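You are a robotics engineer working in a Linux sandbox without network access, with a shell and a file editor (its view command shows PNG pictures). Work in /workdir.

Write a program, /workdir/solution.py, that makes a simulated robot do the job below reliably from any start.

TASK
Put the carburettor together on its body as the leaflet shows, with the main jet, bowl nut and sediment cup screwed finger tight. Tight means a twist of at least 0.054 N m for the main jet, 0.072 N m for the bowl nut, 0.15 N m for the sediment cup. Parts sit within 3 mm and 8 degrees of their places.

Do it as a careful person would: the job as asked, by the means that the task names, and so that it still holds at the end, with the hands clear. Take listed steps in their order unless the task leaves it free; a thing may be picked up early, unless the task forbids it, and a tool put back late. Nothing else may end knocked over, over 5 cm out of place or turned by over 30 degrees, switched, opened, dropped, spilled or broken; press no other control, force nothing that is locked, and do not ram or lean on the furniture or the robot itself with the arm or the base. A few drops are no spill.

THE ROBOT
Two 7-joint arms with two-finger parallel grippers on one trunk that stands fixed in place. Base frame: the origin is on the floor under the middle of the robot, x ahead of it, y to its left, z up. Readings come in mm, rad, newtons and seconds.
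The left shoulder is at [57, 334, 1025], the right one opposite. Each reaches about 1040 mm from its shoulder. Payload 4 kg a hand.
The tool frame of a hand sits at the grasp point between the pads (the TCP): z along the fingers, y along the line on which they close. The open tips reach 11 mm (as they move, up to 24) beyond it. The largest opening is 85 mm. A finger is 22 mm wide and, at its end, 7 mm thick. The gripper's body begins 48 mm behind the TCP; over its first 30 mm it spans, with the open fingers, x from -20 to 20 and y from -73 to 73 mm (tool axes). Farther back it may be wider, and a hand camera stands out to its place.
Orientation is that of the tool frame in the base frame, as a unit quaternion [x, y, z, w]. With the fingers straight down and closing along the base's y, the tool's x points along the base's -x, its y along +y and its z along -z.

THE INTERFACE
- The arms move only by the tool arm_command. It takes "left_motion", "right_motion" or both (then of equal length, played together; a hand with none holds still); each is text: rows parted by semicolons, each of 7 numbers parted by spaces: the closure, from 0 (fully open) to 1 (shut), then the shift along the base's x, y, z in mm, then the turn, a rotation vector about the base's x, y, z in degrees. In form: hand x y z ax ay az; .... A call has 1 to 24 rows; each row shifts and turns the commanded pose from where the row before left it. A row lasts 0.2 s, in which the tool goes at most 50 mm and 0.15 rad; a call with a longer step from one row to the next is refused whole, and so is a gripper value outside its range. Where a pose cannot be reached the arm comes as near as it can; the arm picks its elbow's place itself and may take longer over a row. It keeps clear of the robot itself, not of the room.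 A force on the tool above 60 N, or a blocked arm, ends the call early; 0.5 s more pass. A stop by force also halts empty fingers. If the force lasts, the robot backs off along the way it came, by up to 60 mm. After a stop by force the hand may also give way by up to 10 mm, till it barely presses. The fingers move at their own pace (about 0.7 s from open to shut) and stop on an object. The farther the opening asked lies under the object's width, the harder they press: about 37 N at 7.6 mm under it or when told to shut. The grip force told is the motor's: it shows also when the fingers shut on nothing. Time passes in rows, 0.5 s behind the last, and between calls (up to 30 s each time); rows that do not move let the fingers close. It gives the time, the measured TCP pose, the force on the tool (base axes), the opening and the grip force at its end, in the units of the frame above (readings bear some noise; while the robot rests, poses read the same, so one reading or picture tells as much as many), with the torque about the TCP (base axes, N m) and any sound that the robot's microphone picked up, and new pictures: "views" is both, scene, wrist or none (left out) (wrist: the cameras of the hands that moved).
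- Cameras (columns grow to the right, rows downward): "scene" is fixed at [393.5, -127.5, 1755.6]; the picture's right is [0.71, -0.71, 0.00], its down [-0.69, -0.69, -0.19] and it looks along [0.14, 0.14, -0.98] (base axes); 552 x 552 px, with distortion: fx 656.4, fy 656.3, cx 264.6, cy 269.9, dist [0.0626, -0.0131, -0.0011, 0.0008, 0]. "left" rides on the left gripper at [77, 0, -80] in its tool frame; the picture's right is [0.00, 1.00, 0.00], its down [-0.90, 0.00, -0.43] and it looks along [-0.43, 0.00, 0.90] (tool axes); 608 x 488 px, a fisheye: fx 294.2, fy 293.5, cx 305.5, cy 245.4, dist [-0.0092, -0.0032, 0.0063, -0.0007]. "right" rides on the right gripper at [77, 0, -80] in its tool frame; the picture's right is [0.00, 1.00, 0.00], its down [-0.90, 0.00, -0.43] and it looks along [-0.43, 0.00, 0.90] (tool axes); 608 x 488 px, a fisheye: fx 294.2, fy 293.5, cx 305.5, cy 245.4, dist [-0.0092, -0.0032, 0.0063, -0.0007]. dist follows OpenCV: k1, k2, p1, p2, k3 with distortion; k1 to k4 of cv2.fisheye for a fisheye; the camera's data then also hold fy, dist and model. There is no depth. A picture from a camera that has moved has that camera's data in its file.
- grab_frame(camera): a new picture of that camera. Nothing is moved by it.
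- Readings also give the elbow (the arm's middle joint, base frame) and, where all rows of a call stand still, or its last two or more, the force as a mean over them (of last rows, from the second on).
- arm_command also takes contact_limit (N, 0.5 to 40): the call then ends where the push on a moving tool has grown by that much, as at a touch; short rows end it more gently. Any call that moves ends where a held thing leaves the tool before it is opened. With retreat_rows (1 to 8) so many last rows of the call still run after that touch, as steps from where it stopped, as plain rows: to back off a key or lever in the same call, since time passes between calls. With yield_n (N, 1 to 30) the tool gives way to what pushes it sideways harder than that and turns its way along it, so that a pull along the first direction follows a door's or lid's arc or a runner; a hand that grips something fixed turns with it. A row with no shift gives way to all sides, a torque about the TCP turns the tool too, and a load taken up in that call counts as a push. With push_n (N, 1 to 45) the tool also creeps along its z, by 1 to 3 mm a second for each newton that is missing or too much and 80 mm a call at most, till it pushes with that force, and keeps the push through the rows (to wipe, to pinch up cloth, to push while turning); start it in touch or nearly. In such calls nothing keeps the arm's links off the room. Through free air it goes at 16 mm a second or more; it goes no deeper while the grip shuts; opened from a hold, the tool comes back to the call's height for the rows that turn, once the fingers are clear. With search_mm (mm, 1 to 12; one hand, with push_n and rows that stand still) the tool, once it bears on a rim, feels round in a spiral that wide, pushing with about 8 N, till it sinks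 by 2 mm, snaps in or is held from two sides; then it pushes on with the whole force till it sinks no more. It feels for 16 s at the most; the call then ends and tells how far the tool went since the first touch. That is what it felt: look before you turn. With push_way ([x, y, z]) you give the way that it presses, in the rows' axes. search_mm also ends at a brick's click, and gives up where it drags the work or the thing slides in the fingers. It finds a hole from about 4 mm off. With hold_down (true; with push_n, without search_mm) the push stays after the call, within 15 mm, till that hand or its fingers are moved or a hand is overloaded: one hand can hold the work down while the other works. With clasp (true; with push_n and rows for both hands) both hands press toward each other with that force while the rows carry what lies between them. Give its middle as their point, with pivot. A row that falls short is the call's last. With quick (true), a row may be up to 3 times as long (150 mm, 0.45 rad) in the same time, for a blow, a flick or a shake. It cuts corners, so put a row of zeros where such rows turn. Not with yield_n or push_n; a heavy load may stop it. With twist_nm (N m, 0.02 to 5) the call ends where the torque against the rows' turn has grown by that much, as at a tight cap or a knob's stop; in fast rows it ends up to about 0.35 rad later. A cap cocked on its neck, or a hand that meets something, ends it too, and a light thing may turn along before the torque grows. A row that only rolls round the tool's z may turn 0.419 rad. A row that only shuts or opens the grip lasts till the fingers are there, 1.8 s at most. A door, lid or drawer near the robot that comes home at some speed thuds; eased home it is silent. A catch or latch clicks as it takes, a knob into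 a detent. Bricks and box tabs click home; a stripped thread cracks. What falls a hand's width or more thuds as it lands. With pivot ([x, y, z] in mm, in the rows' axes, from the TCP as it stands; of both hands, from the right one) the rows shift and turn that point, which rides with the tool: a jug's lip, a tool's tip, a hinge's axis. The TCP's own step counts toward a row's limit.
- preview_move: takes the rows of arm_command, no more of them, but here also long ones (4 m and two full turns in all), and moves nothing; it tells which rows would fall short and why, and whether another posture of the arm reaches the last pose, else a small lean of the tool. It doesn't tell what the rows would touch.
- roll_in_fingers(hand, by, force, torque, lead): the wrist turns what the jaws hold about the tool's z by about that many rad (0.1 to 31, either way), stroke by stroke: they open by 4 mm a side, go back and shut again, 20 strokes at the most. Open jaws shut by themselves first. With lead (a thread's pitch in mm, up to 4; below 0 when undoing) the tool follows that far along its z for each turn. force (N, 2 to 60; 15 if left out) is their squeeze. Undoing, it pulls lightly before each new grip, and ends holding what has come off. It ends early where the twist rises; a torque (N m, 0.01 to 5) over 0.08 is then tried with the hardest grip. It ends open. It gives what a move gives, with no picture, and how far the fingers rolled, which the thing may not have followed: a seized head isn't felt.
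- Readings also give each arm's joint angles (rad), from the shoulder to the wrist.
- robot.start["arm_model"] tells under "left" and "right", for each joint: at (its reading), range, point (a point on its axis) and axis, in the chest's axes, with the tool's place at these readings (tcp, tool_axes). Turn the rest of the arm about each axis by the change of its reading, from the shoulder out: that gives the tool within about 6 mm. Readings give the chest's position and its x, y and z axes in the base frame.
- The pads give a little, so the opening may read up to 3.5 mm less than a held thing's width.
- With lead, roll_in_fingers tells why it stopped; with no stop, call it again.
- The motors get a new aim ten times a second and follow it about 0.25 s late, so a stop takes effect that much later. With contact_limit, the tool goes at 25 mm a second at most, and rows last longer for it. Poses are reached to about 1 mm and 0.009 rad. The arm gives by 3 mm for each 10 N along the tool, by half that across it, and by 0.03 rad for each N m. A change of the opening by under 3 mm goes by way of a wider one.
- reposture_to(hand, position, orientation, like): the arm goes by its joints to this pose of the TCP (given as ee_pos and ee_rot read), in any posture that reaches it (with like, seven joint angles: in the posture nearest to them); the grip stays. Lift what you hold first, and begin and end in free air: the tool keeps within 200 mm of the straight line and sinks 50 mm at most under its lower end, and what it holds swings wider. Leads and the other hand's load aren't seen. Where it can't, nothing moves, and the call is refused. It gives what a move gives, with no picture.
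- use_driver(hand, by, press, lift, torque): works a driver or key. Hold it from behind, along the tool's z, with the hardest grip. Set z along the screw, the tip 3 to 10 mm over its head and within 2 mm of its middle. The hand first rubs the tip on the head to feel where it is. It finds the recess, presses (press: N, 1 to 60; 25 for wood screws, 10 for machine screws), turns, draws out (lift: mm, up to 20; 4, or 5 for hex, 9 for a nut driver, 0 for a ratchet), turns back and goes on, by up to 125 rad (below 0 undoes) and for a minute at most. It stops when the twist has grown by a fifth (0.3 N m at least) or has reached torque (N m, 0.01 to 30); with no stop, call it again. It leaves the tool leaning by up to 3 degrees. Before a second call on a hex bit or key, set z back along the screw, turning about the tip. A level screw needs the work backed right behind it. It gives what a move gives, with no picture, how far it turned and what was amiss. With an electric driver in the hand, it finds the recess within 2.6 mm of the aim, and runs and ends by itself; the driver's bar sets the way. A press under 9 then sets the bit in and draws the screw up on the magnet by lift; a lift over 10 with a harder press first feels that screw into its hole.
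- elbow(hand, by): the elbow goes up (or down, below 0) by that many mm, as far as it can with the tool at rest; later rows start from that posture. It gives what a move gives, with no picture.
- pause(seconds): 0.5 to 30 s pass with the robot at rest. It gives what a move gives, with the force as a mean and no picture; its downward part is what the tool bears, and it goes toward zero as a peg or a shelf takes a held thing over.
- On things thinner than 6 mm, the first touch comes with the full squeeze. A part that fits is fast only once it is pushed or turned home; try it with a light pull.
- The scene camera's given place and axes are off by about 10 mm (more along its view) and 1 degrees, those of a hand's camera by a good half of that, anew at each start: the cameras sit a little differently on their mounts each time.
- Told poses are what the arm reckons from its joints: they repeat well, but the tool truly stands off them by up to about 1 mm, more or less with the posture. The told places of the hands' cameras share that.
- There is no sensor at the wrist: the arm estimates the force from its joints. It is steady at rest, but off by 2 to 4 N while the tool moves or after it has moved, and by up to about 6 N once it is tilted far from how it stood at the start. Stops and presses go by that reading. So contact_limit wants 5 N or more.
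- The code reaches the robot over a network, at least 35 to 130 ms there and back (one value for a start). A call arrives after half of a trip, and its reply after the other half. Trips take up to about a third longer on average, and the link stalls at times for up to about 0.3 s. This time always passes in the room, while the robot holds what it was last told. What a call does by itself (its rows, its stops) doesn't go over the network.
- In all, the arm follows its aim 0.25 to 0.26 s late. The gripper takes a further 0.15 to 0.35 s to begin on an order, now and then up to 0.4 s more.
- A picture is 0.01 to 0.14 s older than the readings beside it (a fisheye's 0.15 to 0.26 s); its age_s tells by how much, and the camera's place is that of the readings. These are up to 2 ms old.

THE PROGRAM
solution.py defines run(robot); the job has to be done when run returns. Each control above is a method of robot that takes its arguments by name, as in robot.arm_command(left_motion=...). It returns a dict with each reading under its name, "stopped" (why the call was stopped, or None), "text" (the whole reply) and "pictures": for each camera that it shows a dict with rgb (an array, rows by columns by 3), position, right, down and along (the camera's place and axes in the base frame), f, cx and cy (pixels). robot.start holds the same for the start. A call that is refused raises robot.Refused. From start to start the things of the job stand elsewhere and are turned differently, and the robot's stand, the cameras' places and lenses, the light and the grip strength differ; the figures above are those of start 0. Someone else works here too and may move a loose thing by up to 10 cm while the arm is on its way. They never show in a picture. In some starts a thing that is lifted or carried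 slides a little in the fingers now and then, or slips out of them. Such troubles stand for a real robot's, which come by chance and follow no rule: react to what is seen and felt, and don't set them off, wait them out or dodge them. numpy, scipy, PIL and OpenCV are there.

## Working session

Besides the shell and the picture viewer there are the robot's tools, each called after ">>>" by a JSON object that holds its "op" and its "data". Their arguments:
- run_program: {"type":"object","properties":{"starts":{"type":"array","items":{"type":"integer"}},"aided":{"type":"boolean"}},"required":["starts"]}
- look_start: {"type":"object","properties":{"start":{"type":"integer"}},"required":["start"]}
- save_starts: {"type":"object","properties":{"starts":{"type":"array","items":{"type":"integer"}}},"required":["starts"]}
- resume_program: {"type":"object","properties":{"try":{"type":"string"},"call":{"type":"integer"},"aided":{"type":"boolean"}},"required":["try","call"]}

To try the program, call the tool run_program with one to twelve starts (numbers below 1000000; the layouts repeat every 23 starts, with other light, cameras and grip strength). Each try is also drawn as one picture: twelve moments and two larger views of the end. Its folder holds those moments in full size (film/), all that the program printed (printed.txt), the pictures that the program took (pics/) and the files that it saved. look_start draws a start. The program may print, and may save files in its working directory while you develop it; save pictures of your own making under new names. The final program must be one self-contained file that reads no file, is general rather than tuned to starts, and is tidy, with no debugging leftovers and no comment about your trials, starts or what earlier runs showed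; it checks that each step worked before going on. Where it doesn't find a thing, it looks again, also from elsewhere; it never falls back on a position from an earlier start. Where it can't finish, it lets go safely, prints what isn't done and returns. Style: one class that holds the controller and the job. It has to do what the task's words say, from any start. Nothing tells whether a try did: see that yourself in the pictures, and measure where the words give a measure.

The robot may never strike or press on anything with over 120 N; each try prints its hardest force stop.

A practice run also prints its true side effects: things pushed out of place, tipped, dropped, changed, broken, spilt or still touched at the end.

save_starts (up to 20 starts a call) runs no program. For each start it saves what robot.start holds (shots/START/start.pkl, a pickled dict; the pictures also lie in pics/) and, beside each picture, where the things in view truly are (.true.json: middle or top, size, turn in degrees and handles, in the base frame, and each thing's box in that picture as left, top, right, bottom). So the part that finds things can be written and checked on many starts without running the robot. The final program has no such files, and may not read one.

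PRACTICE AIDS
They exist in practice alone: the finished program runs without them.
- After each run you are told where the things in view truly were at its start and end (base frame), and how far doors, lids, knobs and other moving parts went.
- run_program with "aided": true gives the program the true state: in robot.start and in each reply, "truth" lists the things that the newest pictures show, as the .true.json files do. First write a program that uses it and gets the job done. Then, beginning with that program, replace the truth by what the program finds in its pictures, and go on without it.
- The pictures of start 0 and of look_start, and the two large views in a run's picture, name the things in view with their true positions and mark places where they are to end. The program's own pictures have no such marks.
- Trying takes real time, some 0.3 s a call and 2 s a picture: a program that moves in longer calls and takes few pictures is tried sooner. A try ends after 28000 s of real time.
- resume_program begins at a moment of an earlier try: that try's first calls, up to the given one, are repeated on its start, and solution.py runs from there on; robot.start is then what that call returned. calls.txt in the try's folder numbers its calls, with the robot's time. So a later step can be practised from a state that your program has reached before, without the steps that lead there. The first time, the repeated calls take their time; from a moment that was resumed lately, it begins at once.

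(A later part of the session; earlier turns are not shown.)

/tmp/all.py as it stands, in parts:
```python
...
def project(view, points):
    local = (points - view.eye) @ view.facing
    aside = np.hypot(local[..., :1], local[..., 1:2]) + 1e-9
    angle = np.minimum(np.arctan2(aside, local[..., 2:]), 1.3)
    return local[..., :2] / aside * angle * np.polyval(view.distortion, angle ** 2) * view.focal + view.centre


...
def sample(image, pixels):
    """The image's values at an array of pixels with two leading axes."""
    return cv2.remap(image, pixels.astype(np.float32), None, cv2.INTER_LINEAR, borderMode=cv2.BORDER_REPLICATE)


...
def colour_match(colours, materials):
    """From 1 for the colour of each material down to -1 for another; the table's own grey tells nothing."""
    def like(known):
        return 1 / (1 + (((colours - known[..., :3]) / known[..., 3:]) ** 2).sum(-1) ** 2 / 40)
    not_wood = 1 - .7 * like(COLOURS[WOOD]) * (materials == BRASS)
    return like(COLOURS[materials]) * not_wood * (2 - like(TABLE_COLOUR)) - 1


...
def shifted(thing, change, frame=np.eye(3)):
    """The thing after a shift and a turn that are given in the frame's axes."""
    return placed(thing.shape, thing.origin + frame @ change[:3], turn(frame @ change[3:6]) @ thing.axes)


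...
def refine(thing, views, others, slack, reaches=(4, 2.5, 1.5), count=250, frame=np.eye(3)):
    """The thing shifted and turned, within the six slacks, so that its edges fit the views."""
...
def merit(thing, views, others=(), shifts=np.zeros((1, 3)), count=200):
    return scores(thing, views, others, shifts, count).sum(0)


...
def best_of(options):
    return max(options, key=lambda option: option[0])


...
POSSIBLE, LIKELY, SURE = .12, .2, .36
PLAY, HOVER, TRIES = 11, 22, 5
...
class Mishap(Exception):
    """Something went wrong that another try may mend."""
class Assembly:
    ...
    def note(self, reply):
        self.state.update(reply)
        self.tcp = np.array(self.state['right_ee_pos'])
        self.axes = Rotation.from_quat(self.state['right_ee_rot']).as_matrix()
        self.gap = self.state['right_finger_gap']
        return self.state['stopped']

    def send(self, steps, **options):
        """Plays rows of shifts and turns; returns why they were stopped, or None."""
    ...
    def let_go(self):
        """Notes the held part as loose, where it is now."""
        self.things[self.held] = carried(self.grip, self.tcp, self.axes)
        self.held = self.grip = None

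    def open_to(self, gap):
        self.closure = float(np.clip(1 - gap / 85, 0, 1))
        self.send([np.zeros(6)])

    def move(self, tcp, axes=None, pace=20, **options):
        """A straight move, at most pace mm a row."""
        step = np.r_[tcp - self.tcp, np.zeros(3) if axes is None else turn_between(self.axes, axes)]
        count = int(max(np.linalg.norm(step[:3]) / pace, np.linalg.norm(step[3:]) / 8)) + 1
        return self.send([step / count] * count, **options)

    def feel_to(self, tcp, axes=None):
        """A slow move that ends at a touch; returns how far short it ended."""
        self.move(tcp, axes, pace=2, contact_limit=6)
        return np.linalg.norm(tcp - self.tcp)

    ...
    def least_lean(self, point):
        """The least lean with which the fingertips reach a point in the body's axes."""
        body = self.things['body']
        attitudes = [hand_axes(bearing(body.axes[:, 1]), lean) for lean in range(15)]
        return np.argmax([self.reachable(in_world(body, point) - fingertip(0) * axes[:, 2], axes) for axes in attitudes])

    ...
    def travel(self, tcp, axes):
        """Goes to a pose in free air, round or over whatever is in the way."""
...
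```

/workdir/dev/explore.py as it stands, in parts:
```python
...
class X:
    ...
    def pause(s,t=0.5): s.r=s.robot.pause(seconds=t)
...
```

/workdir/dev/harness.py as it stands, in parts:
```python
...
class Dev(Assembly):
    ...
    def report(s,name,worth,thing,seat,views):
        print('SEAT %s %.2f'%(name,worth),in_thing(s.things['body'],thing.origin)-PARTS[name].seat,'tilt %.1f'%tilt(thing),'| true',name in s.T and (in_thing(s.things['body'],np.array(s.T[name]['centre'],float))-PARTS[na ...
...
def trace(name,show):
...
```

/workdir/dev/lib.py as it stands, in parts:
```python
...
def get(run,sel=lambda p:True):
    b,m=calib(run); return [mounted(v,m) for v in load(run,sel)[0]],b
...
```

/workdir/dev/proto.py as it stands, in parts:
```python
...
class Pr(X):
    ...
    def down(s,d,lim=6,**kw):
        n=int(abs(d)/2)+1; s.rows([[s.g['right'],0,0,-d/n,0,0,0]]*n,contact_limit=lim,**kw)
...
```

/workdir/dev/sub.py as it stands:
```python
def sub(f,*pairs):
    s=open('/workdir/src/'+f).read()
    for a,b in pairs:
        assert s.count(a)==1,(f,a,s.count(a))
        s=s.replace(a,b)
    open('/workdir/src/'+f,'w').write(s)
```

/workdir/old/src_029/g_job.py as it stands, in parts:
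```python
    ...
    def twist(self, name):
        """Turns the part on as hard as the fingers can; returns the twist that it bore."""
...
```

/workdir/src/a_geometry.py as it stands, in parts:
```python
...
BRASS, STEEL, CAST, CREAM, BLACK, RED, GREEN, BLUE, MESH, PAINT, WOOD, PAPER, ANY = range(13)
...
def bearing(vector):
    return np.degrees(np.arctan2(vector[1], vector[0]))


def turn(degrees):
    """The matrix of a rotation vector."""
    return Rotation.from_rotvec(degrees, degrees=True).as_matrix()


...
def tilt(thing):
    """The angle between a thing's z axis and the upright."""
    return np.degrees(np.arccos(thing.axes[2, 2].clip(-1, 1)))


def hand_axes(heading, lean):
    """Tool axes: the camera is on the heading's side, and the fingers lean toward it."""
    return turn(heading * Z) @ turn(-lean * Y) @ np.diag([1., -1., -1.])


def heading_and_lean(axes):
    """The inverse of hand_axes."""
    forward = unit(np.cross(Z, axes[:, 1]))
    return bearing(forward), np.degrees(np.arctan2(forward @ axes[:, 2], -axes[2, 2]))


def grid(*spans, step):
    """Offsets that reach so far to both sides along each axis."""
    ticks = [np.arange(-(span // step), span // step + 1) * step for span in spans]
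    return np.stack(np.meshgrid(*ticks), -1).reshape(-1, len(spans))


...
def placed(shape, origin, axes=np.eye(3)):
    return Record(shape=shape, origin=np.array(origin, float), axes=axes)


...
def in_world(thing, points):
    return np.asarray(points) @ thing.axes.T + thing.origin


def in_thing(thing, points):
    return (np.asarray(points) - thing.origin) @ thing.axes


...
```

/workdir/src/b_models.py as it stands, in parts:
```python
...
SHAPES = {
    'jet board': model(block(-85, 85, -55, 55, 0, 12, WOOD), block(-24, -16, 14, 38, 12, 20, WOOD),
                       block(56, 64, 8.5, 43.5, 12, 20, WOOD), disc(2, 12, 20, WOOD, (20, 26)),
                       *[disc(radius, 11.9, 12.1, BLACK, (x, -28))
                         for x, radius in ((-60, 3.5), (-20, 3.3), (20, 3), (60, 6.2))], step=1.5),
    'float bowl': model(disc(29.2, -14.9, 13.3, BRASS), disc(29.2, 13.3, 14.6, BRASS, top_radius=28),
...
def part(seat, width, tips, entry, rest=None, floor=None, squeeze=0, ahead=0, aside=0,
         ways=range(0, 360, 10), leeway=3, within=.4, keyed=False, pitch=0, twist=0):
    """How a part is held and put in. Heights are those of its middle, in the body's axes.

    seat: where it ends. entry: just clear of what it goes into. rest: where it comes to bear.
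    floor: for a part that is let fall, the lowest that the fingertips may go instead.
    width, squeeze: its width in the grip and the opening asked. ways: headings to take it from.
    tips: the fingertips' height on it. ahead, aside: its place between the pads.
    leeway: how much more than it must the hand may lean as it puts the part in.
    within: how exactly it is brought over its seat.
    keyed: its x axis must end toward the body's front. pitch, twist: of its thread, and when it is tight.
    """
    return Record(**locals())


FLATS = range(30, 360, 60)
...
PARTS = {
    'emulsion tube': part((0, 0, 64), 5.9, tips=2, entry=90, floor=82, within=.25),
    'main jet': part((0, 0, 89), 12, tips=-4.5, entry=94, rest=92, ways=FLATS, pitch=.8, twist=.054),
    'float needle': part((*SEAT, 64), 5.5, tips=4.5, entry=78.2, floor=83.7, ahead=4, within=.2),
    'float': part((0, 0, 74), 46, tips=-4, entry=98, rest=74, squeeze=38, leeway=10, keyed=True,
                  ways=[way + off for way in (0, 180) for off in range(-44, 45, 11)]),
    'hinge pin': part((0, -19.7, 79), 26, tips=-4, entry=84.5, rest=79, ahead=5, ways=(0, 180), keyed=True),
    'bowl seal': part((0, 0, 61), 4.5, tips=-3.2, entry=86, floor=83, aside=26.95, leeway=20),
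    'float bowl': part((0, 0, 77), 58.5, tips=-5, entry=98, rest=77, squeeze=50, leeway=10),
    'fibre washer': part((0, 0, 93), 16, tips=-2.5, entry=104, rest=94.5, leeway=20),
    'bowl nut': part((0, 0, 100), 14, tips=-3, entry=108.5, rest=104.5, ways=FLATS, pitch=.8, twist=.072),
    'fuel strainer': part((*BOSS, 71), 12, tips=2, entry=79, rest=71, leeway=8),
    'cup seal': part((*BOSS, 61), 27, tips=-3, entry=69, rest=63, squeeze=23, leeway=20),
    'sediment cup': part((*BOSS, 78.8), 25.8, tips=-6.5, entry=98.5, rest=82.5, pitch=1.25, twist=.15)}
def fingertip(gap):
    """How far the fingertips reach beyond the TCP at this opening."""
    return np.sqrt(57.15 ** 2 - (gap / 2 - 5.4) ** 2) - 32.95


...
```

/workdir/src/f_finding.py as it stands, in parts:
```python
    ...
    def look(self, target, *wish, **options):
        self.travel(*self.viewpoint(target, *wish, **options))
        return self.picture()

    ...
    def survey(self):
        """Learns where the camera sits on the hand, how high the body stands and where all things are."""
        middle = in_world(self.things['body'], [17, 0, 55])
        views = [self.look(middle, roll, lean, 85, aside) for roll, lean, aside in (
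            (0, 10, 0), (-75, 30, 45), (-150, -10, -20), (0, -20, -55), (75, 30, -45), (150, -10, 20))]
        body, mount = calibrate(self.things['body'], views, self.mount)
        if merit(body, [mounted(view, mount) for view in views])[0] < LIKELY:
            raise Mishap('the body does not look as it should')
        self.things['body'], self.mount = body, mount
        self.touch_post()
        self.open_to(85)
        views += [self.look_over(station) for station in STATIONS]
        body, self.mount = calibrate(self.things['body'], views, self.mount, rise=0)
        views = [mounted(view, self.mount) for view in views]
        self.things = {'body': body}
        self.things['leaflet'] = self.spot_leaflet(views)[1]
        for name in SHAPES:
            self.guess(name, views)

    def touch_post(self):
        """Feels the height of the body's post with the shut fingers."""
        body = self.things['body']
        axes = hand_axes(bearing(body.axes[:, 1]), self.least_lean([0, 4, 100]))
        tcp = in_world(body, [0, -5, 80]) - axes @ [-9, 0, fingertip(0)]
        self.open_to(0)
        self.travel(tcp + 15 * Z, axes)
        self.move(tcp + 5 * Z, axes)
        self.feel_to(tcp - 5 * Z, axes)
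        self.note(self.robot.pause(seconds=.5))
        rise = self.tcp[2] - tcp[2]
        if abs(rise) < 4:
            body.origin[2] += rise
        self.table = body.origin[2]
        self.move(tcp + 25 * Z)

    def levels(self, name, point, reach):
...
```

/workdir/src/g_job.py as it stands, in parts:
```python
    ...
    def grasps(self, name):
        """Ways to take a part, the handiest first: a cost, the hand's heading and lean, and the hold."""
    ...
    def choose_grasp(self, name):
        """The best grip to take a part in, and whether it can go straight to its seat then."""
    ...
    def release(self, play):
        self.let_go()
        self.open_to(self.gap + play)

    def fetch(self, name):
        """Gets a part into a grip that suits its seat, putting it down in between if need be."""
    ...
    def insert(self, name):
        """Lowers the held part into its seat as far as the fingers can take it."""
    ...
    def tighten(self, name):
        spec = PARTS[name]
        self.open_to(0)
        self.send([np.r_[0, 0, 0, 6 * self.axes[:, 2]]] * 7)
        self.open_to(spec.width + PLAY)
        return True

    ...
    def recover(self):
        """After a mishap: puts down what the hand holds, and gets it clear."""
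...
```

```bash
cd /workdir && cat src/g_job.py; cat dev/harness.py; cat dev/lib.py
```

```text
    # ---- taking and carrying parts ----

    def seat_pose(self, name, grip, height, body=None):
        """The pose of the hand that holds a part upright over its seat, with its middle at this height."""
        body, spec = body or self.things['body'], PARTS[name]
        spin = bearing(body.axes[:, 1]) - (180 if spec.keyed else heading_and_lean(grip.axes.T)[0])
        return holding(grip, in_world(body, [*spec.seat[:2], height]), turn(spin * Z))

    def seat_lean(self, name):
        spec = PARTS[name]
        return self.least_lean([spec.seat[0], spec.seat[1] - spec.ahead, spec.entry + spec.tips + 12])

    def fits_seat(self, name, grip, most_lean):
        """Whether a part in this grip can go straight to its seat."""
        heading, lean = heading_and_lean(grip.axes.T)
        return (abs(lean) < most_lean + .5 and (not PARTS[name].keyed or abs(wrap(heading - 180)) < 25)
                and self.reachable(*self.seat_pose(name, grip, PARTS[name].entry + 10)))

    def landing(self, grip, width):
        """The fewest quarter turns off upright in which a gripped part can be set down, and the hand's axes for it."""
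        for quarters in 0, 1, -1, 2:
            axes = turn(90 * quarters * grip.axes[1]) @ grip.axes.T
            foot = resting(grip.shape, np.zeros(2), self.table, axes @ grip.axes)
            if self.over_table(*holding(grip, foot.origin, foot.axes), width) > -.5 - .08 * width:
                return abs(quarters), axes
        return 3, self.axes

    def grasps(self, name):
        """Ways to take a part, the handiest first: a cost, the hand's heading and lean, and the hold."""
        thing, spec = self.things[name], PARTS[name]
        level = not 15 < tilt(thing) < 165
        headings = bearing(thing.axes[:, 0 if level else 2]) + np.array(spec.ways if level else (0, 180))
        azimuth = bearing(thing.origin - self.shoulder)
        lowest = thing.shape.points[:, 2].min() + .8
        holds = [(0, spec.tips, spec.ahead), (3, max(spec.tips, lowest), spec.ahead)]
        holds += [(8 + abs(ahead) + abs(raised), spec.tips + raised, ahead)
                  for raised in (-6, -3, 0, 3, 6) for ahead in (0, -4, 4, -8, 8) if name not in HOLDERS]
        return sorted((cost + (tilt(thing) < 15) * abs(lean) + abs(wrap(heading - azimuth)) / 40, heading, lean, tips, ahead, side)
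                      for heading in headings for lean in LEANS for cost, tips, ahead in holds
                      for side in {spec.aside, -spec.aside})

    def choose_grasp(self, name):
        """The best grip to take a part in, and whether it can go straight to its seat then."""
        thing, spec = self.things[name], PARTS[name]
        most_lean = self.seat_lean(name) + spec.leeway
        bottom, top = np.percentile(thing.shape.points[:, 2], [0, 100])
        points = self.obstacles(name)
        points = points[np.linalg.norm(points - thing.origin, axis=1) < 350]
        points = np.vstack([points[::5], points[np.linalg.norm(points - thing.origin, axis=1) < 45], np.zeros(3)])
        best = np.inf, None, None
        for cost, heading, lean, tips, ahead, side in self.grasps(name):
            if cost >= best[0]:
                break
            axes = hand_axes(heading, lean)
            tcp = in_world(thing, tips * Z) - axes @ [ahead, side, fingertip(spec.width)]
            if abs(lean) > 15:
                tcp += max(0, .7 - self.over_table(tcp, axes, spec.width)) / axes[2, 0] * axes[:, 0]
            grip = grip_on(thing, tcp, axes)
            spine = in_world(grip, np.arange(bottom, top, .25)[:, None] * Z)
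            overlap = ((abs(spine[:, 0]) < 11) & (spine[:, 2] < fingertip(spec.width) + .01)).sum() / 4
            if self.over_table(tcp, axes, spec.width) < .5 or overlap < min(3.5, (top - bottom) / 3):
                continue
            usual = ahead == spec.ahead and tips in (spec.tips, max(spec.tips, bottom + .8))
            direct = name == 'hinge pin' or usual and self.fits_seat(name, grip, most_lean)
            if not direct:
                quarters = self.landing(grip, spec.width)[0]
                cost += 40 + 2 * max(0, 6 - overlap) + 70 * quarters + abs(lean) * (quarters >= round(tilt(thing) / 90) > 0)
            poses = [(tcp - back * axes[:, 2], axes) for back in (0, 12, 25)] + [(tcp + 25 * Z, axes)]
            if cost < best[0] and all(self.reachable(*pose) for pose in poses):
                room = min(self.room(*pose, gap, points) for pose, gap in
                           [(poses[0], spec.width), (poses[3], spec.width)] + [(pose, spec.width + PLAY) for pose in poses[:3]])
                cost += 5 * max(0, 4 - room)
                if room > .4 and cost < best[0]:
                    best = cost, grip, direct
        if best[1] is None:
            raise Mishap('the hand cannot get at it')
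        return best[1:]

    def pick(self, name, grip):
        thing, spec, others = self.things[name], PARTS[name], self.others(name)
        tcp, axes = holding(grip, thing.origin, thing.axes)
        depths = in_world(grip, grip.shape.points)[:, 2] - fingertip(spec.width)
        back = 8 - depths.min()
        self.travel(tcp - (back + 12) * axes[:, 2], axes)
        self.open_to(spec.width + PLAY)
        self.move(tcp - back * axes[:, 2], axes)
        views = [self.picture()]
        thing = refine(thing, views, others, [1, 1, 0, 0, 0, 2])
        if merit(thing, views, others)[0] < POSSIBLE:
            raise Mishap('it has been moved')
        tcp, axes = holding(grip, thing.origin, thing.axes)
        if self.feel_to(tcp, axes) > 2.5:
            raise Mishap('the fingers met something')
        if np.linalg.norm((tcp - self.tcp)[:2]) > .5:
            self.move(np.r_[tcp[:2], self.tcp[2]])
        if depths.min() > -3 and np.ptp(grip.shape.points[:, 2]) < 4:
            # A flat part is only caught by fingertips that stand on what it lies on.
            self.feel_to(self.tcp - 5 * Z)
        self.open_to(spec.squeeze)
        self.note(self.robot.pause(seconds=.5))
        if not -3.5 < self.gap - spec.width < 3:
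            raise Mishap('the fingers missed it')
        del self.things[name]
        self.held, self.grip = name, grip_on(thing, self.tcp, self.axes)
        self.grip.origin[1] = grip.origin[1]
        spine = self.grip.axes[:, 2]
        self.grip.axes = turn(np.degrees(np.cross(spine, unit(spine * [1, 0, 1])))) @ self.grip.axes
        if name == 'hinge pin':
            self.grip.axes = hand_axes(180, self.seat_lean(name)).T
        self.move(self.tcp + 6 * Z, pace=2)
        self.move(self.tcp + 19 * Z, pace=7)

    def see_grip(self):
        """Learns from a picture how the part sits in the fingers now; returns the picture."""
        views, others = [self.picture()], self.others()
        expected = carried(self.grip, self.tcp, self.axes)
        thing = refine(expected, views, others, [1, .2, .1, .3, 1.5, 1], frame=self.axes)
        slides = [refine(shifted(expected, np.r_[0, 0, along, 0, pitch, 0], self.axes), views, others,
                         [1, .2, 2, .3, 5, 1], count=120, frame=self.axes)
                  for along in range(-6, 13, 3) for pitch in (-15, 0, 15)]
        worth, slid = best_of([(merit(slide, views, others)[0], slide) for slide in slides])
        has_slid = worth > max(LIKELY, merit(thing, views, others)[0] + .1)
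        self.grip = grip_on(slid if has_slid else thing, self.tcp, self.axes)
        if has_slid:
            raise Mishap('it has slid in the fingers')
        return views[0]

    def set_down(self):
        """Puts the held part on a free place in easy reach, as near to upright as the grip allows."""
        grip, attitude = self.grip, self.landing(self.grip, self.gap)[1]
        heading = heading_and_lean(attitude)[0]
        points, body = self.obstacles()[::5], self.things['body']
        options = []
        for point in in_world(body, grid(380, 100, 0, step=20.) + [17, -70, 0]):
            space = np.linalg.norm((points - point)[:, :2], axis=1).min() - grip.shape.radius
            cost = (max(0, 50 - space) * 3 + np.linalg.norm((point - self.tcp)[:2]) / 10
                    + max(0, abs(np.linalg.norm((point - self.shoulder)[:2]) - 490) - 130))
            options += [(cost + abs(abs(roll) - 90) / 3, point, roll) for roll in range(-150, 151, 30) if space > 15]
        for _, point, roll in sorted(options, key=lambda option: option[0]):
            axes = turn((bearing(point - self.shoulder) + roll - heading) * Z) @ attitude
            thing = resting(grip.shape, point, self.table, axes @ grip.axes)
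            tcp = holding(grip, thing.origin, thing.axes)[0]
            if all(self.reachable(place, axes) and self.room(place, axes, self.gap + PLAY, points) > 10
                   for place in (tcp, tcp + 25 * Z, tcp - 30 * axes[:, 2])):
                break
        else:
            raise Mishap('there is no place to put it down')
        self.travel(tcp + 25 * Z, axes)
        self.feel_to(tcp - 8 * Z, axes)
        self.release(PLAY)
        self.move(self.tcp - 30 * axes[:, 2], pace=6)

    def release(self, play):
        self.let_go()
        self.open_to(self.gap + play)

    def fetch(self, name):
        """Gets a part into a grip that suits its seat, putting it down in between if need be."""
        for _ in range(TRIES):
            self.locate(name)
            self.failures.append(self.things[name].origin)
            grip, direct = self.choose_grasp(name)
            self.handled.add(name)
            self.pick(name, grip)
            self.failures.pop()
            self.see_grip()
            if direct:
                return
            self.set_down()
        raise Mishap('it will not stand')

    # ---- putting parts in ----

    def insert(self, name):
        """Lowers the held part into its seat as far as the fingers can take it."""
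        spec, body = PARTS[name], self.things['body']
        self.travel(*self.seat_pose(name, self.grip, spec.entry + HOVER))
        for attempt, offset in enumerate([0 * X, 0 * X, .7 * X, -.7 * X, .7 * Y, -.7 * Y]):
            for height in (8, 1.2) if attempt == 0 else (1.2,):
                view = self.see_grip()
                covers = self.others('body') + [carried(self.grip, self.tcp, self.axes)]
                body = refine(body, [view], covers, [1, 1, 0, 0, 0, 0], count=900)
                tcp, axes = self.seat_pose(name, self.grip, spec.entry + height, body)
                if self.feel_to(tcp + offset, axes) > 2.5:
                    raise Mishap('it met something over its seat')
            foot = in_world(self.grip, self.grip.shape.points[:, 2].min() * Z)
            self.steer(tcp + offset, axes, foot * [not spec.aside, not spec.aside, 1], spec.within)
            if spec.floor:
                depth = self.over_table(self.tcp, self.axes, self.gap) - spec.floor
                short = self.feel_to(self.tcp - depth * Z) if depth > .7 else 0
            else:
                self.feel_to(self.tcp - (spec.entry + 3.2 - spec.rest) * Z)
                short = carried(self.grip, self.tcp, self.axes).origin[2] - self.table - spec.rest
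            if short < 1.3:
                return
            self.move(np.r_[self.tcp[:2], tcp[2] + 1], pace=4)
        raise Mishap('it does not go in')

    def roll(self, name, turns):
        """Rolls a part along its thread, keeping the fingers on its axis; returns what stopped that, if anything."""
        spec = PARTS[name]
        axis = self.tcp + fingertip(spec.width) * self.axes[:, 2]
        for _ in range(int(abs(turns) / 2) + 1):
            reply = self.robot.roll_in_fingers(hand='right', by=np.copysign(4 * np.pi, turns), force=15,
                                               torque=1.7 * spec.twist, lead=np.copysign(spec.pitch, turns))
            self.note(reply)
            self.closure = float(np.clip(1 - self.gap / 85, 0, 1))
            reason = reply['text'].split('fingers rolled')[-1].partition('stopped:')[2]
            if reason:
                return reason
            self.move(np.r_[(axis - fingertip(spec.width) * self.axes[:, 2])[:2], self.tcp[2]])
        return None

    def screw(self, name):
        """Screws the held part down, and then on with the hardest grip; returns whether it bore its twist."""
        spec = PARTS[name]
        self.let_go()
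        self.roll(name, 1.2 * (spec.rest - spec.seat[2]) / spec.pitch + 1)
        return self.tighten(name)

    def tighten(self, name):
        spec = PARTS[name]
        self.open_to(0)
        self.send([np.r_[0, 0, 0, 6 * self.axes[:, 2]]] * 7)
        self.open_to(spec.width + PLAY)
        return True

    def seated(self, name):
        """Whether pictures show the part in its seat. It is noted as they show it."""
        spec, body, others = PARTS[name], self.things['body'], self.others(name)
        seat = self.things[name] = placed(SHAPES[name], in_world(body, spec.seat), body.axes @ turn(-90 * Z))
        if name == 'emulsion tube':
            view = self.look(in_world(body, 80 * Z), 0, 30, 70)
            return True
        starts = [shifted(seat, np.r_[rise * Z, spin * Z]) for rise in (0, 2.5, 5, 9)
                  for spin in (range(0, 60, 15) if PERIODS.get(name) == 60 else [0])]
        views = []
        for roll in -70, 70, 0:
            views.append(self.look(seat.origin, roll, 10, 70, name=name))
            fits = [refine(start, views, others, [.5, .5, 1, 2, 2, 5]) for start in starts]
            worth, thing = best_of([(merit(fit, views, others)[0], fit) for fit in fits])
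            self.report(name, worth, thing, seat, views)
            if worth > LIKELY and np.linalg.norm(thing.origin - seat.origin) < 1.6 and tilt(thing) < 7 and (len(views) > 1 or worth > SURE):
                return True
        self.things[name] = thing
        return False

    def assemble(self, name):
        """Puts one part in and makes sure of it."""
        spec = PARTS[name]
        self.fetch(name)
        self.insert(name)
        if spec.pitch:
            self.screw(name)
        else:
            self.release(4 if spec.floor else 8)
        self.move(self.tcp + 35 * Z, pace=7)
        if not self.seated(name):
            raise Mishap('it is not in its seat')

    def recover(self):
        """After a mishap: puts down what the hand holds, and gets it clear."""
        for _ in range(TRIES):
            try:
                if self.held is None:
                    self.open_to(self.gap + 4)
                    self.move(self.tcp - 30 * self.axes[:, 2], pace=7)
                else:
                    self.move(self.tcp + 25 * Z * (self.tcp[2] < self.table + 150), pace=7)
                    self.set_down()
                return
            except (Mishap, self.robot.Refused) as mishap:
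                print(f'While making room: {mishap}')

    def persist(self, what, deed, *arguments):
        """Whether a deed succeeds within a few tries."""
        self.failures = []
        for _ in range(2 * TRIES):
            try:
                deed(*arguments)
                return True
            except (Mishap, self.robot.Refused) as mishap:
                print(f'{what}: {mishap}')
                self.recover()
        return False

    def prepare(self):
        self.things = {}
        self.find_body()
        self.survey()

    def run(self):
        self.park_left_hand()
        left = list(PARTS)
        if self.persist('survey', self.prepare):
            while left and self.persist(left[0], self.assemble, left[0]):
                left.pop(0)
        self.move(self.tcp + 80 * Z)
        print('Not put in: ' + ', '.join(left) if left else 'The carburettor is together.')


def run(robot):
    Assembly(robot).run()

MAXM=6
import sys, pickle, time, traceback, re
np.set_printoptions(precision=2, suppress=True, linewidth=200)
def snap(t): return (t.origin.copy(), t.axes.copy())
class Proxy:
    def __init__(s, robot, job): s.r=robot; s.job=job; s.start=robot.start; s.Refused=robot.Refused; s.n=0
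    def __getattr__(s, name):
        def call(**kw):
            j=s.job
            if j.meta and 'things' not in j.meta[-1]: j.flush()
            r=getattr(s.r,name)(**kw); s.n+=1
            for t in r.get('truth') or []: j.T[t['name']]=t
            if name!='grab_frame':
                rows=kw.get('right_motion','').count(';')+1; tx=r['text']
                extra=' | '.join(l for l in tx.split('\n') if not l.startswith(('left_','right_','right joints','chest','time_s','stopped: None')) and l.strip())
                R=Rotation.from_quat(r['right_ee_rot']).as_matrix()
                print('   #%d %.0f'%(s.n,r['time_s']),name[:5],rows,'cl' if 'contact_limit' in kw else '',np.array(r['right_ee_pos']),np.round(heading_and_lean(R),1),'F',np.array(r['right_wrist_force']),'Tz',r['right_ft_torque'][2],'g',r['right_finger_gap'],r['right_finger_force'],extra[:170])
            else:
                p=dict(r['pictures']['right']); p.pop('rgb'); j.meta.append(dict(p,n=s.n,P=j.tcp,R=j.axes,gap=j.gap,stack='/'.join(f.name for f in traceback.extract_stack()[-7:-3] if f.name not in('w','<listcomp>')),part=j.part,truth=dict(j.T)))
            return r
        return call
class Dev(Assembly):
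    def flush(s):
        s.meta[-1].update(things={k:snap(t) for k,t in s.things.items()},held=s.held,grip=s.grip and snap(s.grip),mount=s.mount); pickle.dump(s.meta,open('meta.pkl','wb'))
    def vs(s,name,t):
        T=s.T.get(name)
        return '%s at %s tilt %.0f'%(name,t.origin,tilt(t))+(' | err %s true tilt %s'%((t.origin-T['centre']).round(1),T['tilt']) if T else '')
    def report(s,name,worth,thing,seat,views):
        print('SEAT %s %.2f'%(name,worth),in_thing(s.things['body'],thing.origin)-PARTS[name].seat,'tilt %.1f'%tilt(thing),'| true',name in s.T and (in_thing(s.things['body'],np.array(s.T[name]['centre'],float))-PARTS[name].seat,s.T[name]['tilt']))
    def checkpoint(s,name):
        pickle.dump(dict(n=s.robot.n,name=name,things={k:snap(t) for k,t in s.things.items()},v={k:v for k,v in vars(s).items() if k not in('things','robot','views','meta','grip','held','park_left_hand','find_body','survey')}),open('ck_%s.pkl'%name.replace(' ','_'),'wb'))
        print('CHECKPOINT',name,s.robot.n,'cpu %.0f real %.0f'%(time.process_time(),time.time()-s.t0))
    def persist(s,name,*a):
        if s.skip and name!=s.skip: return True
        s.skip=None
        s.part=name; s.checkpoint(name)
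        if s.stop==name: raise SystemExit
        return Assembly.persist(s,name,*a)
    def recover(s):
        s.mishaps=getattr(s,'mishaps',0)+1
        if s.mishaps>MAXM: raise SystemExit
        print('> recover'); Assembly.recover(s)
def trace(name,show):
    f=getattr(Assembly,name,None)
    if not f: return
    def w(s,*a,**k):
        print('>',name,*[x for x in a if isinstance(x,str)]) if show is None else 0
        try: r=f(s,*a,**k)
        except Mishap:
            if name=='see_grip' and s.held: print('= SLID',s.grip.origin,np.round(s.grip.axes[:,2]*57.3,1)[:2],s.vs(s.held,carried(s.grip,s.tcp,s.axes)))
            raise
        if show: print('=',name,show(s,a,r))
        return r
    setattr(Dev,name,w)
for n in 'locate','pick','set_down','insert','screw','seated','touch_post','look_over': trace(n,None)
trace('fit',lambda s,a,r:'%.2f '%r[0]+s.vs(a[0],r[1]))
trace('tighten',lambda s,a,r:'%s %s'%(a[0],r))
trace('spot_body',lambda s,a,r:'%.2f %s'%(r[0],r[1] and r[1].origin))
trace('spot_leaflet',lambda s,a,r:'%.2f %s true %s'%(r[0],in_world(r[1],[0,96,133]),s.T.get('carburettor leaflet',{}).get('centre')))
trace('survey',lambda s,a,r:'%s %s table %.2f missing %s'%(s.things['body'].origin,s.mount,s.table,[n for n in SHAPES if n not in s.things]))
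trace('choose_grasp',lambda s,a,r:'%s direct %s %s %s'%(a[0],r[1],r[0].origin,np.round(heading_and_lean(r[0].axes.T))))
trace('see_grip',lambda s,a,r:'%s %s merit %.2f '%(s.grip.origin,np.round(s.grip.axes[:,2]*57.3,1)[:2],merit(carried(s.grip,s.tcp,s.axes),[r],s.others())[0])+s.vs(s.held,carried(s.grip,s.tcp,s.axes)))
def run(robot):
    out=sys.stdout; sys.stdout=open('log.txt','w',buffering=1)
    s=Dev.__new__(Dev); s.meta=[]; s.T={}; s.part=None; s.skip=None
    try:
        if RESUME:
            c=pickle.load(open(RESUME,'rb')); vars(s).update(c['v']); s.robot=Proxy(robot,s); s.robot.n=c['n']; s.held=s.grip=None; s.views=[]
            sh={**SHAPES,'body':BODY,'leaflet':LEAFLET}; s.things={k:placed(sh[k],*v) for k,v in c['things'].items()}
            s.skip=c['name']; s.park_left_hand=lambda:None
        else: s.__init__(Proxy(robot,s))
        s.stop=STOP; s.t0=time.time(); s.run()
    except SystemExit: pass
    except Exception: traceback.print_exc(file=sys.stdout); print('CRASH',traceback.format_exc()[-300:],file=out)
    if s.meta and 'things' not in s.meta[-1]: s.flush()
    print('END cpu %.0f real %.0f'%(time.process_time(),time.time()-s.t0))
import pickle,json,sys,time,glob,os
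from sheet import sheet,draw
import base
exec(compile(''.join(open(f).read() for f in sorted(glob.glob('/workdir/src/[a-g]_*.py'))),'/tmp/all.py','exec'))
open('/tmp/all.py','w').write(''.join(open(f).read() for f in sorted(glob.glob('/workdir/src/[a-g]_*.py'))))
np.set_printoptions(precision=2,suppress=True,linewidth=170)
YAW45=(0,1,2,3,5,10,12,13,14,17,22)
def rough(k):
    B=json.load(open('/workdir/dev/bodies.json')); B['0']=[692,26]; B['8']=[406,-571]; B['19']=[456,-172]
    Rb=turn((-45 if k in YAW45 else -90)*Z); return placed(BODY,np.r_[B[str(k)][:2],740]-Rb@[17.5,1.3,0],Rb)
def load(run,sel=lambda p:True):
    S=[p for p in pickle.load(open(f'/workdir/runs/{run}/shots.pkl','rb')) if sel(p)]; V=[]
    for p in S:
        v=new_view(p,p['P'],p['R'],p['gap']); v.rgb=p['rgb']; v.tag=p['tag']; v.truth=p.get('truth'); V.append(v)
    return V,np.r_[(S[0]['position']-S[0]['P'])@V[0].told,0,0,0]
def overlay(v,things,centre,half,n=400,others=(),count=400):
    c=project(v,np.array(centre,float)); r=half*294/np.linalg.norm(v.eye-centre); k=n/(2*r)
    im=cv2.warpAffine(v.rgb,np.float32([[k,0,(r-c[0])*k],[0,k,(r-c[1])*k]]),(n,n),flags=cv2.INTER_CUBIC)
    for t in things:
        e=shown(t,v,others,count)[0]
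        if len(e): draw(im,(project(v,in_world(t,e[:,:3]))-c+r)*k,(255,0,255))
    return im
def calib(run):
    f=f'/workdir/runs/{run}/cal.pkl'; k=int(run.split('start')[1])%23
    if not os.path.exists(f):
        V,m=load(run,lambda p:p['tag'] in('body','survey')); b,m=calibrate(rough(k),V[:6],m); b,m=calibrate(b,V,m)
        pickle.dump((b.origin,b.axes,m),open(f,'wb'))
    o,a,m=pickle.load(open(f,'rb')); return placed(BODY,o,a),m
def get(run,sel=lambda p:True):
    b,m=calib(run); return [mounted(v,m) for v in load(run,sel)[0]],b
def tru(v,name=None):
    for t in v.truth or []:
        if t['name']==(name or v.tag): return t
RUNS=[os.path.basename(r) for r in sorted(glob.glob('/workdir/runs/02[789]_*'))]
def truthing(t):
    n=t['name']; c=np.array(t['centre'],float); R=turn(t['yaw']*Z)
    if n=='float': R=turn((t['yaw']-90)*Z)
    if n=='hinge pin': R=R@turn(90*Z)
    if n=='carburettor leaflet': return placed(LEAFLET,np.r_[c[:2],740]-R@[0,96,0],R)
    if 'board' in n or 'rest' in n: c[2]=740
    return placed(SHAPES[n],c,R)
def alltruth(V):
    T={}
    for v in V:
        for t in v.truth or []: T.setdefault(t['name'],t)
    return T
def starttruth(k):
    T={}
    for c in ['scene','left','right']:
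        for t in json.load(open(f'/workdir/shots/{k%23}/pics/000_{c}.true.json'))['things']: T[t['name']]=t
    return T
RUNS=[r for r in RUNS if r<'029']
SH={**SHAPES,'body':BODY,'leaflet':LEAFLET}
def meta(run,sel=lambda p:True,mount=None):
    M=pickle.load(open(f'/workdir/runs/{run}/meta.pkl','rb')); V=[]
    F=sorted(glob.glob(f'/workdir/runs/{run}/pics/*_right.png'),key=lambda f:int(os.path.basename(f).split('_')[0]))[-len(M):]
    for p,f in zip(M,F):
        if not sel(p): continue
        p['rgb']=cv2.imread(f)[:,:,::-1].copy()
        v=mounted(new_view(p,p['P'],p['R'],p['gap']),M[-1]['mount'] if mount is None else mount); v.rgb=p['rgb']; v.p=p; v.n=p['n']
        v.things={k:placed(SH[k],*t) for k,t in p.get('things',{}).items()}; V.append(v)
    return V
def whole(v,things,count=600):
    im=v.rgb.copy()
    for t in things:
        e=shown(t,v,things,count)[0]
        for u in project(v,in_world(t,e[:,:3])).round().astype(int): im[u[1],u[0]]=(255,0,255)
    return im
```

```bash
cd /workdir && ls runs | tail -40 | tr '\n' ' '; ls runs/030_start13 | tr '\n' ' '; echo; grep -h "roll_" runs/030_start*/log.txt | cut -c1-330 | head; for r in runs/02[0-6]*; do grep -h -i "rolled" $r/printed.txt $r/log.txt 2>/dev/null | cut -c1-260 | tail -4; done | tail -40; cat dev/x_twist.py
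```

```text
003_start0 004_start18 005_start15 005_start16 005_start18 005_start9 006_start18 007_start18 008_start18 009_start18 010_start18 011_start18 012_start18 013_start18 014_start18 015_start18 016_start18 017_start18 018_start18 019_start18 020_start18 021_start18 022_start18 023_start18 024_start18 025_start18 026_start18 027_start1 027_start8 028_start0 028_start11 028_start15 028_start16 028_start20 028_start9 029_start13 029_start18 030_start13 030_start4 calls.txt ck_emulsion_tube.pkl ck_float.pkl ck_float_needle.pkl ck_hinge_pin.pkl ck_main_jet.pkl ck_survey.pkl film film.png log.txt meta.pkl pics printed.txt solution.py 
   #113 248 roll_ 1  [678.4 -35.4 848.9] [-135.2   -1.5] F [-1.5  1.2 -0.3] Tz -0.02 g 19.1 0.0 fingers rolled: 12.566 | strokes: 5
   #115 314 roll_ 1  [678.1 -35.9 847.8] [-73.8  -0.9] F [-0.9  1.8  0.1] Tz -0.05 g 19.1 0.2 fingers rolled: 11.938 | strokes: 6 | stopped: the twist at the wrist rose to the torque asked for
   #169 344 roll_ 1  [ 405.9 -504.5  849.5] [-179.9    1.9] F [ 0.6  0.5 -0.3] Tz -0.06 g 18.9 0.1 fingers rolled: 12.566 | strokes: 5
   #171 410 roll_ 1  [ 406.3 -504.3  847.7] [-119.3    0.5] F [-0.7  0.1 -1. ] Tz -0.03 g 18.9 0.0 fingers rolled: 11.973 | strokes: 6 | stopped: the twist at the wrist rose to the torque asked for
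   TEXT: fingers rolled: 15.708 | strokes: 6
688 rolled [505.5, -404.6, 865.1] psi 139.6 lean 0.7 F [-0.5, -2.0, -0.2] T [0.35, -0.05, -0.13] gap 22.2 0.1 
   TEXT: fingers rolled: 5.061 | strokes: 4 | stopped: it turns too hard, or the strokes slip, at about 0.11 N m
729 rolled [505.9, -405.2, 865.1] psi -161.6 lean 1.0 F [-1.6, -1.5, -1.1] T [0.2, -0.18, -0.12] gap 22.6 0.0 
   TEXT: fingers rolled: 0.995 | strokes: 2
1026 rolled [506.0, -472.8, 838.7] psi -172.2 lean 0.3 F [-1.0, 0.3, -0.9] T [-0.02, -0.06, -0.13] gap 39.4 0.1 
   TEXT: fingers rolled: 0.995 | strokes: 2
1042 rolled [504.6, -473.1, 839.8] psi -167.8 lean 0.3 F [-1.4, -1.5, -2.0] T [0.21, -0.18, -0.13] gap 40.2 0.0 
def tighten(s,name):
    spec=PARTS[name]
    def stroke(n,k,step=3): 
        a=s.axes; r=s.send([np.r_[0,0,0,step*s.axes[:,2]]]*n,twist_nm=k*spec.twist); print('TW',name,'gap',s.gap,'k',k,'stopped',bool(r),'deg %.1f'%np.linalg.norm(turn_between(a,s.axes)),s.T[name]['yaw'])
        return a
    s.open_to(spec.width+PLAY)
    for k in 1,1,1.3,1.3:
        s.move(s.tcp,stroke(10,k))
    for k in 1.3,1.6,2,2.5,1.3:
        s.open_to(0); a=stroke(10,k); s.open_to(spec.width+PLAY); s.move(s.tcp,a)
    return Assembly.tighten(s,name)
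Dev.tighten=tighten
```

```bash
cd /workdir/dev && cat sub.py plan.py && cat > e1.py <<'EOF'
from sub import sub
import re
sub('f_finding.py',
("""        self.touch_post()
        self.open_to(85)
""","""        rise = self.touch([0, -5, 80])
        body.origin[2] += rise * (abs(rise) < 4)
        self.table = body.origin[2]
        self.open_to(85)
"""),
('''    def touch_post(self):
        """Feels the height of the body's post with the shut fingers."""
        body = self.things['body']
        axes = hand_axes(bearing(body.axes[:, 1]), self.least_lean([0, 4, 100]))
        tcp = in_world(body, [0, -5, 80]) - axes @ [-9, 0, fingertip(0)]
        self.open_to(0)
        self.travel(tcp + 15 * Z, axes)
        self.move(tcp + 5 * Z, axes)
        self.feel_to(tcp - 5 * Z, axes)
        self.note(self.robot.pause(seconds=.5))
        rise = self.tcp[2] - tcp[2]
        if abs(rise) < 4:
            body.origin[2] += rise
        self.table = body.origin[2]
        self.move(tcp + 25 * Z)
''','''    def touch(self, point):
        """Feels with the shut fingers how far a surface is over a point in the body's axes."""
        body = self.things['body']
        axes = hand_axes(bearing(body.axes[:, 1]), self.least_lean(np.add(point, [0, 9, 20])))
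        tcp = in_world(body, point) - axes @ [-9, 0, fingertip(0)]
        self.open_to(0)
        self.travel(tcp + 20 * Z, axes)
        self.move(tcp + 8 * Z, axes)
        self.feel_to(tcp - 5 * Z, axes)
        self.note(self.robot.pause(seconds=.5))
        rise = self.tcp[2] - tcp[2]
        self.move(tcp + 25 * Z)
        return rise
'''))
s=open('/workdir/src/g_job.py').read()
a=s.index("    def screw(self"); b=s.index("    def recover(self")
s=s[:a]+'''    def tighten(self, name):
        """Turns a part on with the hardest grip; returns whether it stood against more than its twist."""
        spec = PARTS[name]
        self.open_to(0)
        self.note(self.robot.pause(seconds=.5))
        stroke = [np.r_[0, 0, 0, 3 * self.axes[:, 2]]] * 8
        stood = self.send(stroke, twist_nm=spec.twist + .04)
        self.send(stroke)
        self.open_to(spec.width + PLAY)
        return bool(stood)

    def screw(self, name):
        """Screws the held part down until it is tight, and feels whether it is all the way down."""
        spec = PARTS[name]
        self.let_go()
        tcp, axes = self.tcp, self.axes
        depth = proud = spec.rest - spec.seat[2]
        for _ in range(TRIES):
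            stopped = self.roll(name, 1.2 * proud / spec.pitch + 1)
            tight = self.tighten(name) or 'twist' in stopped or 'too hard' in stopped
            self.move(self.tcp + 25 * Z, pace=7)
            proud = self.touch(np.add(spec.seat, [3, -2, SHAPES[name].points[:, 2].max()]))
            self.things[name].origin[2] = self.table + spec.seat[2] + proud
            if not -2 < proud < depth - 1:
                raise Mishap('its thread did not catch')
            if tight and proud < 1.5:
                return
            self.open_to(spec.width + PLAY)
            self.travel(tcp + 25 * Z, axes)
            self.feel_to(tcp - (depth - proud) * Z, axes)
        raise Mishap('it does not get tight')

    def seated(self, name):
        """Whether pictures show the part in its seat; if it is stuck above that, it is noted so."""
        spec, body, others = PARTS[name], self.things['body'], self.others(name)
        seat = placed(SHAPES[name], in_world(body, spec.seat), body.axes @ turn(-90 * Z))
        views = []
        for roll in -70, 70, 0:
            if name == 'emulsion tube':
                # Only its brass end shows, at the bottom of the post's bore.
                view = self.look(in_world(body, 80 * Z), roll + 70, 30, 70)
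                colours = sample(view.colours, project(view, in_world(seat, grid(1, 1, 0, step=.5) + 10 * Z))[None])
                worth, stuck = colour_match(colours, BRASS).mean(), (-1, None)
            else:
                views.append(self.look(seat.origin, roll, 10, 70, name=name))
                fits = [refine(shifted(seat, np.r_[rise * Z, 0, 0, 0]), views, others, slack) for rise, slack in (
                    (0, [.5, .5, .3, 1, 1, 2]), (5, [1, 1, 2, 5, 5, 5]), (10, [1, 1, 2, 5, 5, 5]))]
                worth = merit(fits[0], views, others)[0]
                stuck = best_of([(merit(fit, views, others)[0], fit) for fit in fits[1:]])
            self.report(name, worth, stuck, seat, views)
            if worth > max(spec.sign, stuck[0] - .1) and (len(views) != 1 or worth > max(spec.sign, stuck[0]) + .1):
                self.things[name] = seat
                return True
        if stuck[0] > max(LIKELY, worth + .1):
            self.things[name] = stuck[1]
        return False

    def assemble(self, name):
        """Puts one part in and makes sure of it."""
        spec, last = PARTS[name], self.things.get(name)
        if last and not spec.pitch and np.linalg.norm((in_thing(self.things['body'], last.origin) - spec.seat)[:2]) < 15:
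            if self.seated(name):
                return
        self.fetch(name)
        self.insert(name)
        if spec.pitch:
            self.screw(name)
            self.things[name] = placed(SHAPES[name], in_world(self.things['body'], spec.seat))
            return
        self.release(4 if spec.floor else 8)
        self.move(self.tcp + 35 * Z, pace=7)
        if not self.seated(name):
            raise Mishap('it is not in its seat')

'''+s[b:]
s=s.replace("""self.tcp[2]])
        return None
""","""self.tcp[2]])
        return ''
""")
s=s.replace('''    def grasps(self, name):
        """Ways to take a part, the handiest first: a cost, the hand's heading and lean, and the hold."""
        thing, spec = self.things[name], PARTS[name]
''','''    def grasps(self, name, thing):
        """Ways to take a part, the handiest first: a cost, the hand's heading and lean, and the hold."""
        spec = PARTS[name]
''').replace('''    def choose_grasp(self, name):
        """The best grip to take a part in, and whether it can go straight to its seat then."""
        thing, spec = self.things[name], PARTS[name]
''','''    def choose_grasp(self, name, thing):
        """The cost of the best grip to take a part in, that grip, and whether it suits the seat."""
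        spec = PARTS[name]
''').replace("in self.grasps(name):","in self.grasps(name, thing):").replace('''        if best[1] is None:
            raise Mishap('the hand cannot get at it')
        return best[1:]
''','''        return best
''').replace('''            self.failures.append(self.things[name].origin)
            grip, direct = self.choose_grasp(name)
''','''            ends = [self.things[name]]
            self.failures.append(ends[0].origin)
            if PARTS[name].reversible and tilt(ends[0]) > 15:
                ends.append(shifted(ends[0], np.r_[0, 0, 0, 180 * X], ends[0].axes))
            (_, grip, direct), self.things[name] = min(((self.choose_grasp(name, end), end) for end in ends),
                                                       key=lambda option: option[0][0])
            if grip is None:
                raise Mishap('the hand cannot get at it')
''')
open('/workdir/src/g_job.py','w').write(s)
sub('b_models.py',
("within=.4, keyed=False,","within=.4, sign=.3, reversible=False, keyed=False,"),
("    within: how exactly it is brought over its seat.\n","    within: how exactly it is brought over its seat. sign: the merit that shows it there.\n    reversible: it is the same from both ends.\n"),
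("floor=82, within=.25)","floor=82, within=.25, sign=0, reversible=True)"),
("within=.2)","within=.2, sign=.12)"),
("ways=(0, 180), keyed=True)","ways=(0, 180), sign=.11, keyed=True)"),
("rest=104.5, ways=FLATS,","rest=104.5, ways=FLATS, reversible=True,"),
("rest=71, leeway=8)","rest=71, leeway=8, sign=.2, reversible=True)"),
("rest=94.5, leeway=20)","rest=94.5, leeway=20, sign=.2)"),
("squeeze=23, leeway=20)","squeeze=23, leeway=20, sign=.2)"),
)
h=open('harness.py').read()
a=h.index("    def report("); b=h.index("    def checkpoint")
h=h[:a]+'''    def report(s,name,worth,stuck,seat,views):
        print('SEAT %s %.2f stuck %.2f'%(name,worth,stuck[0]),stuck[1] and (stuck[1].origin-seat.origin,round(tilt(stuck[1]))),'| true',name in s.T and (in_thing(s.things['body'],np.array(s.T[name]['centre'],float))-PARTS[name].seat,s.T[name]['tilt']))
'''+h[b:]
h=h.replace("'touch_post',","").replace("trace('tighten'","trace('touch',lambda s,a,r:'%s %.2f'%(a[0],r))\ntrace('roll',lambda s,a,r:'%s %s'%(a,r))\ntrace('tighten'")
h=h.replace("""'%s direct %s %s %s'%(a[0],r[1],r[0].origin,np.round(heading_and_lean(r[0].axes.T))))""","""'%s cost %.0f direct %s %s'%(a[0],r[0],r[2],r[1] and (r[1].origin,np.round(heading_and_lean(r[1].axes.T)))))""")
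open('harness.py','w').write(h)
EOF
python3 e1.py && cd .. && ./build.sh 030_start4 pin 2>&1; ./build.sh
```

```text
def sub(f,*pairs):
    s=open('/workdir/src/'+f).read()
    for a,b in pairs:
        assert s.count(a)==1,(f,a,s.count(a))
        s=s.replace(a,b)
    open('/workdir/src/'+f,'w').write(s)
from lib import *
class Fake:
    def __init__(s,k): s.start=pickle.load(open(f'/workdir/shots/{k}/start.pkl','rb'))
ODD={(0,'fuel strainer'):(90,90),(17,'fuel strainer'):(90,90),(9,'float needle'):(90,87),(21,'float needle'):(90,90),(9,'emulsion tube'):(39,52),(11,'emulsion tube'):(90,90),(15,'main jet'):(107,260),(16,'bowl nut'):(90,78)}
def setup(k):
    s=Assembly(Fake(k)); T=starttruth(k); s.things={'body':rough(k)}
    for n,t in T.items():
        if n=='carburettor leaflet': s.things['leaflet']=truthing(t)
        elif n in SHAPES:
            s.things[n]=truthing(t)
            if (k,n) in ODD: f,a=ODD[k,n]; s.things[n].axes=turn((t['yaw']+a)*Z)@turn(f*Y)
            if n in FALLS and (k,n) not in ODD or (k,n) in ODD and ODD[k,n][0]==90: s.things[n]=resting(SHAPES[n],t['centre'],t['foot_top_z'][0] if (k,n) not in ODD else 740,s.things[n].axes)
    for n,(h,p) in HOLDERS.items():
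        if h in s.things: s.things[n]=placed(SHAPES[n],in_world(s.things[h],p),s.things[h].axes@turn(90*Z*(n=='hinge pin')))
    return s
if __name__=='__main__':
  for k in range(int(sys.argv[1]),23,2):
    s=setup(k); o=[]; t0=time.time()
    for n in PARTS:
        if n not in s.things: o.append('?'); continue
        try:
            g,d=s.choose_grasp(n); t=s.things[n]; P,R=holding(g,t.origin,t.axes); pl=s.polar(P,R)
            o.append('%s%.0f/%.0f'%('' if d else 'RLUX'[s.landing(g,PARTS[n].width)[0]],pl[4],pl[3]))
        except Mishap: o.append('FAIL')
        s.things.pop(n)
    print('%2d'%k,' '.join('%9s'%x for x in o),'%.0fs'%(time.time()-t0))
```

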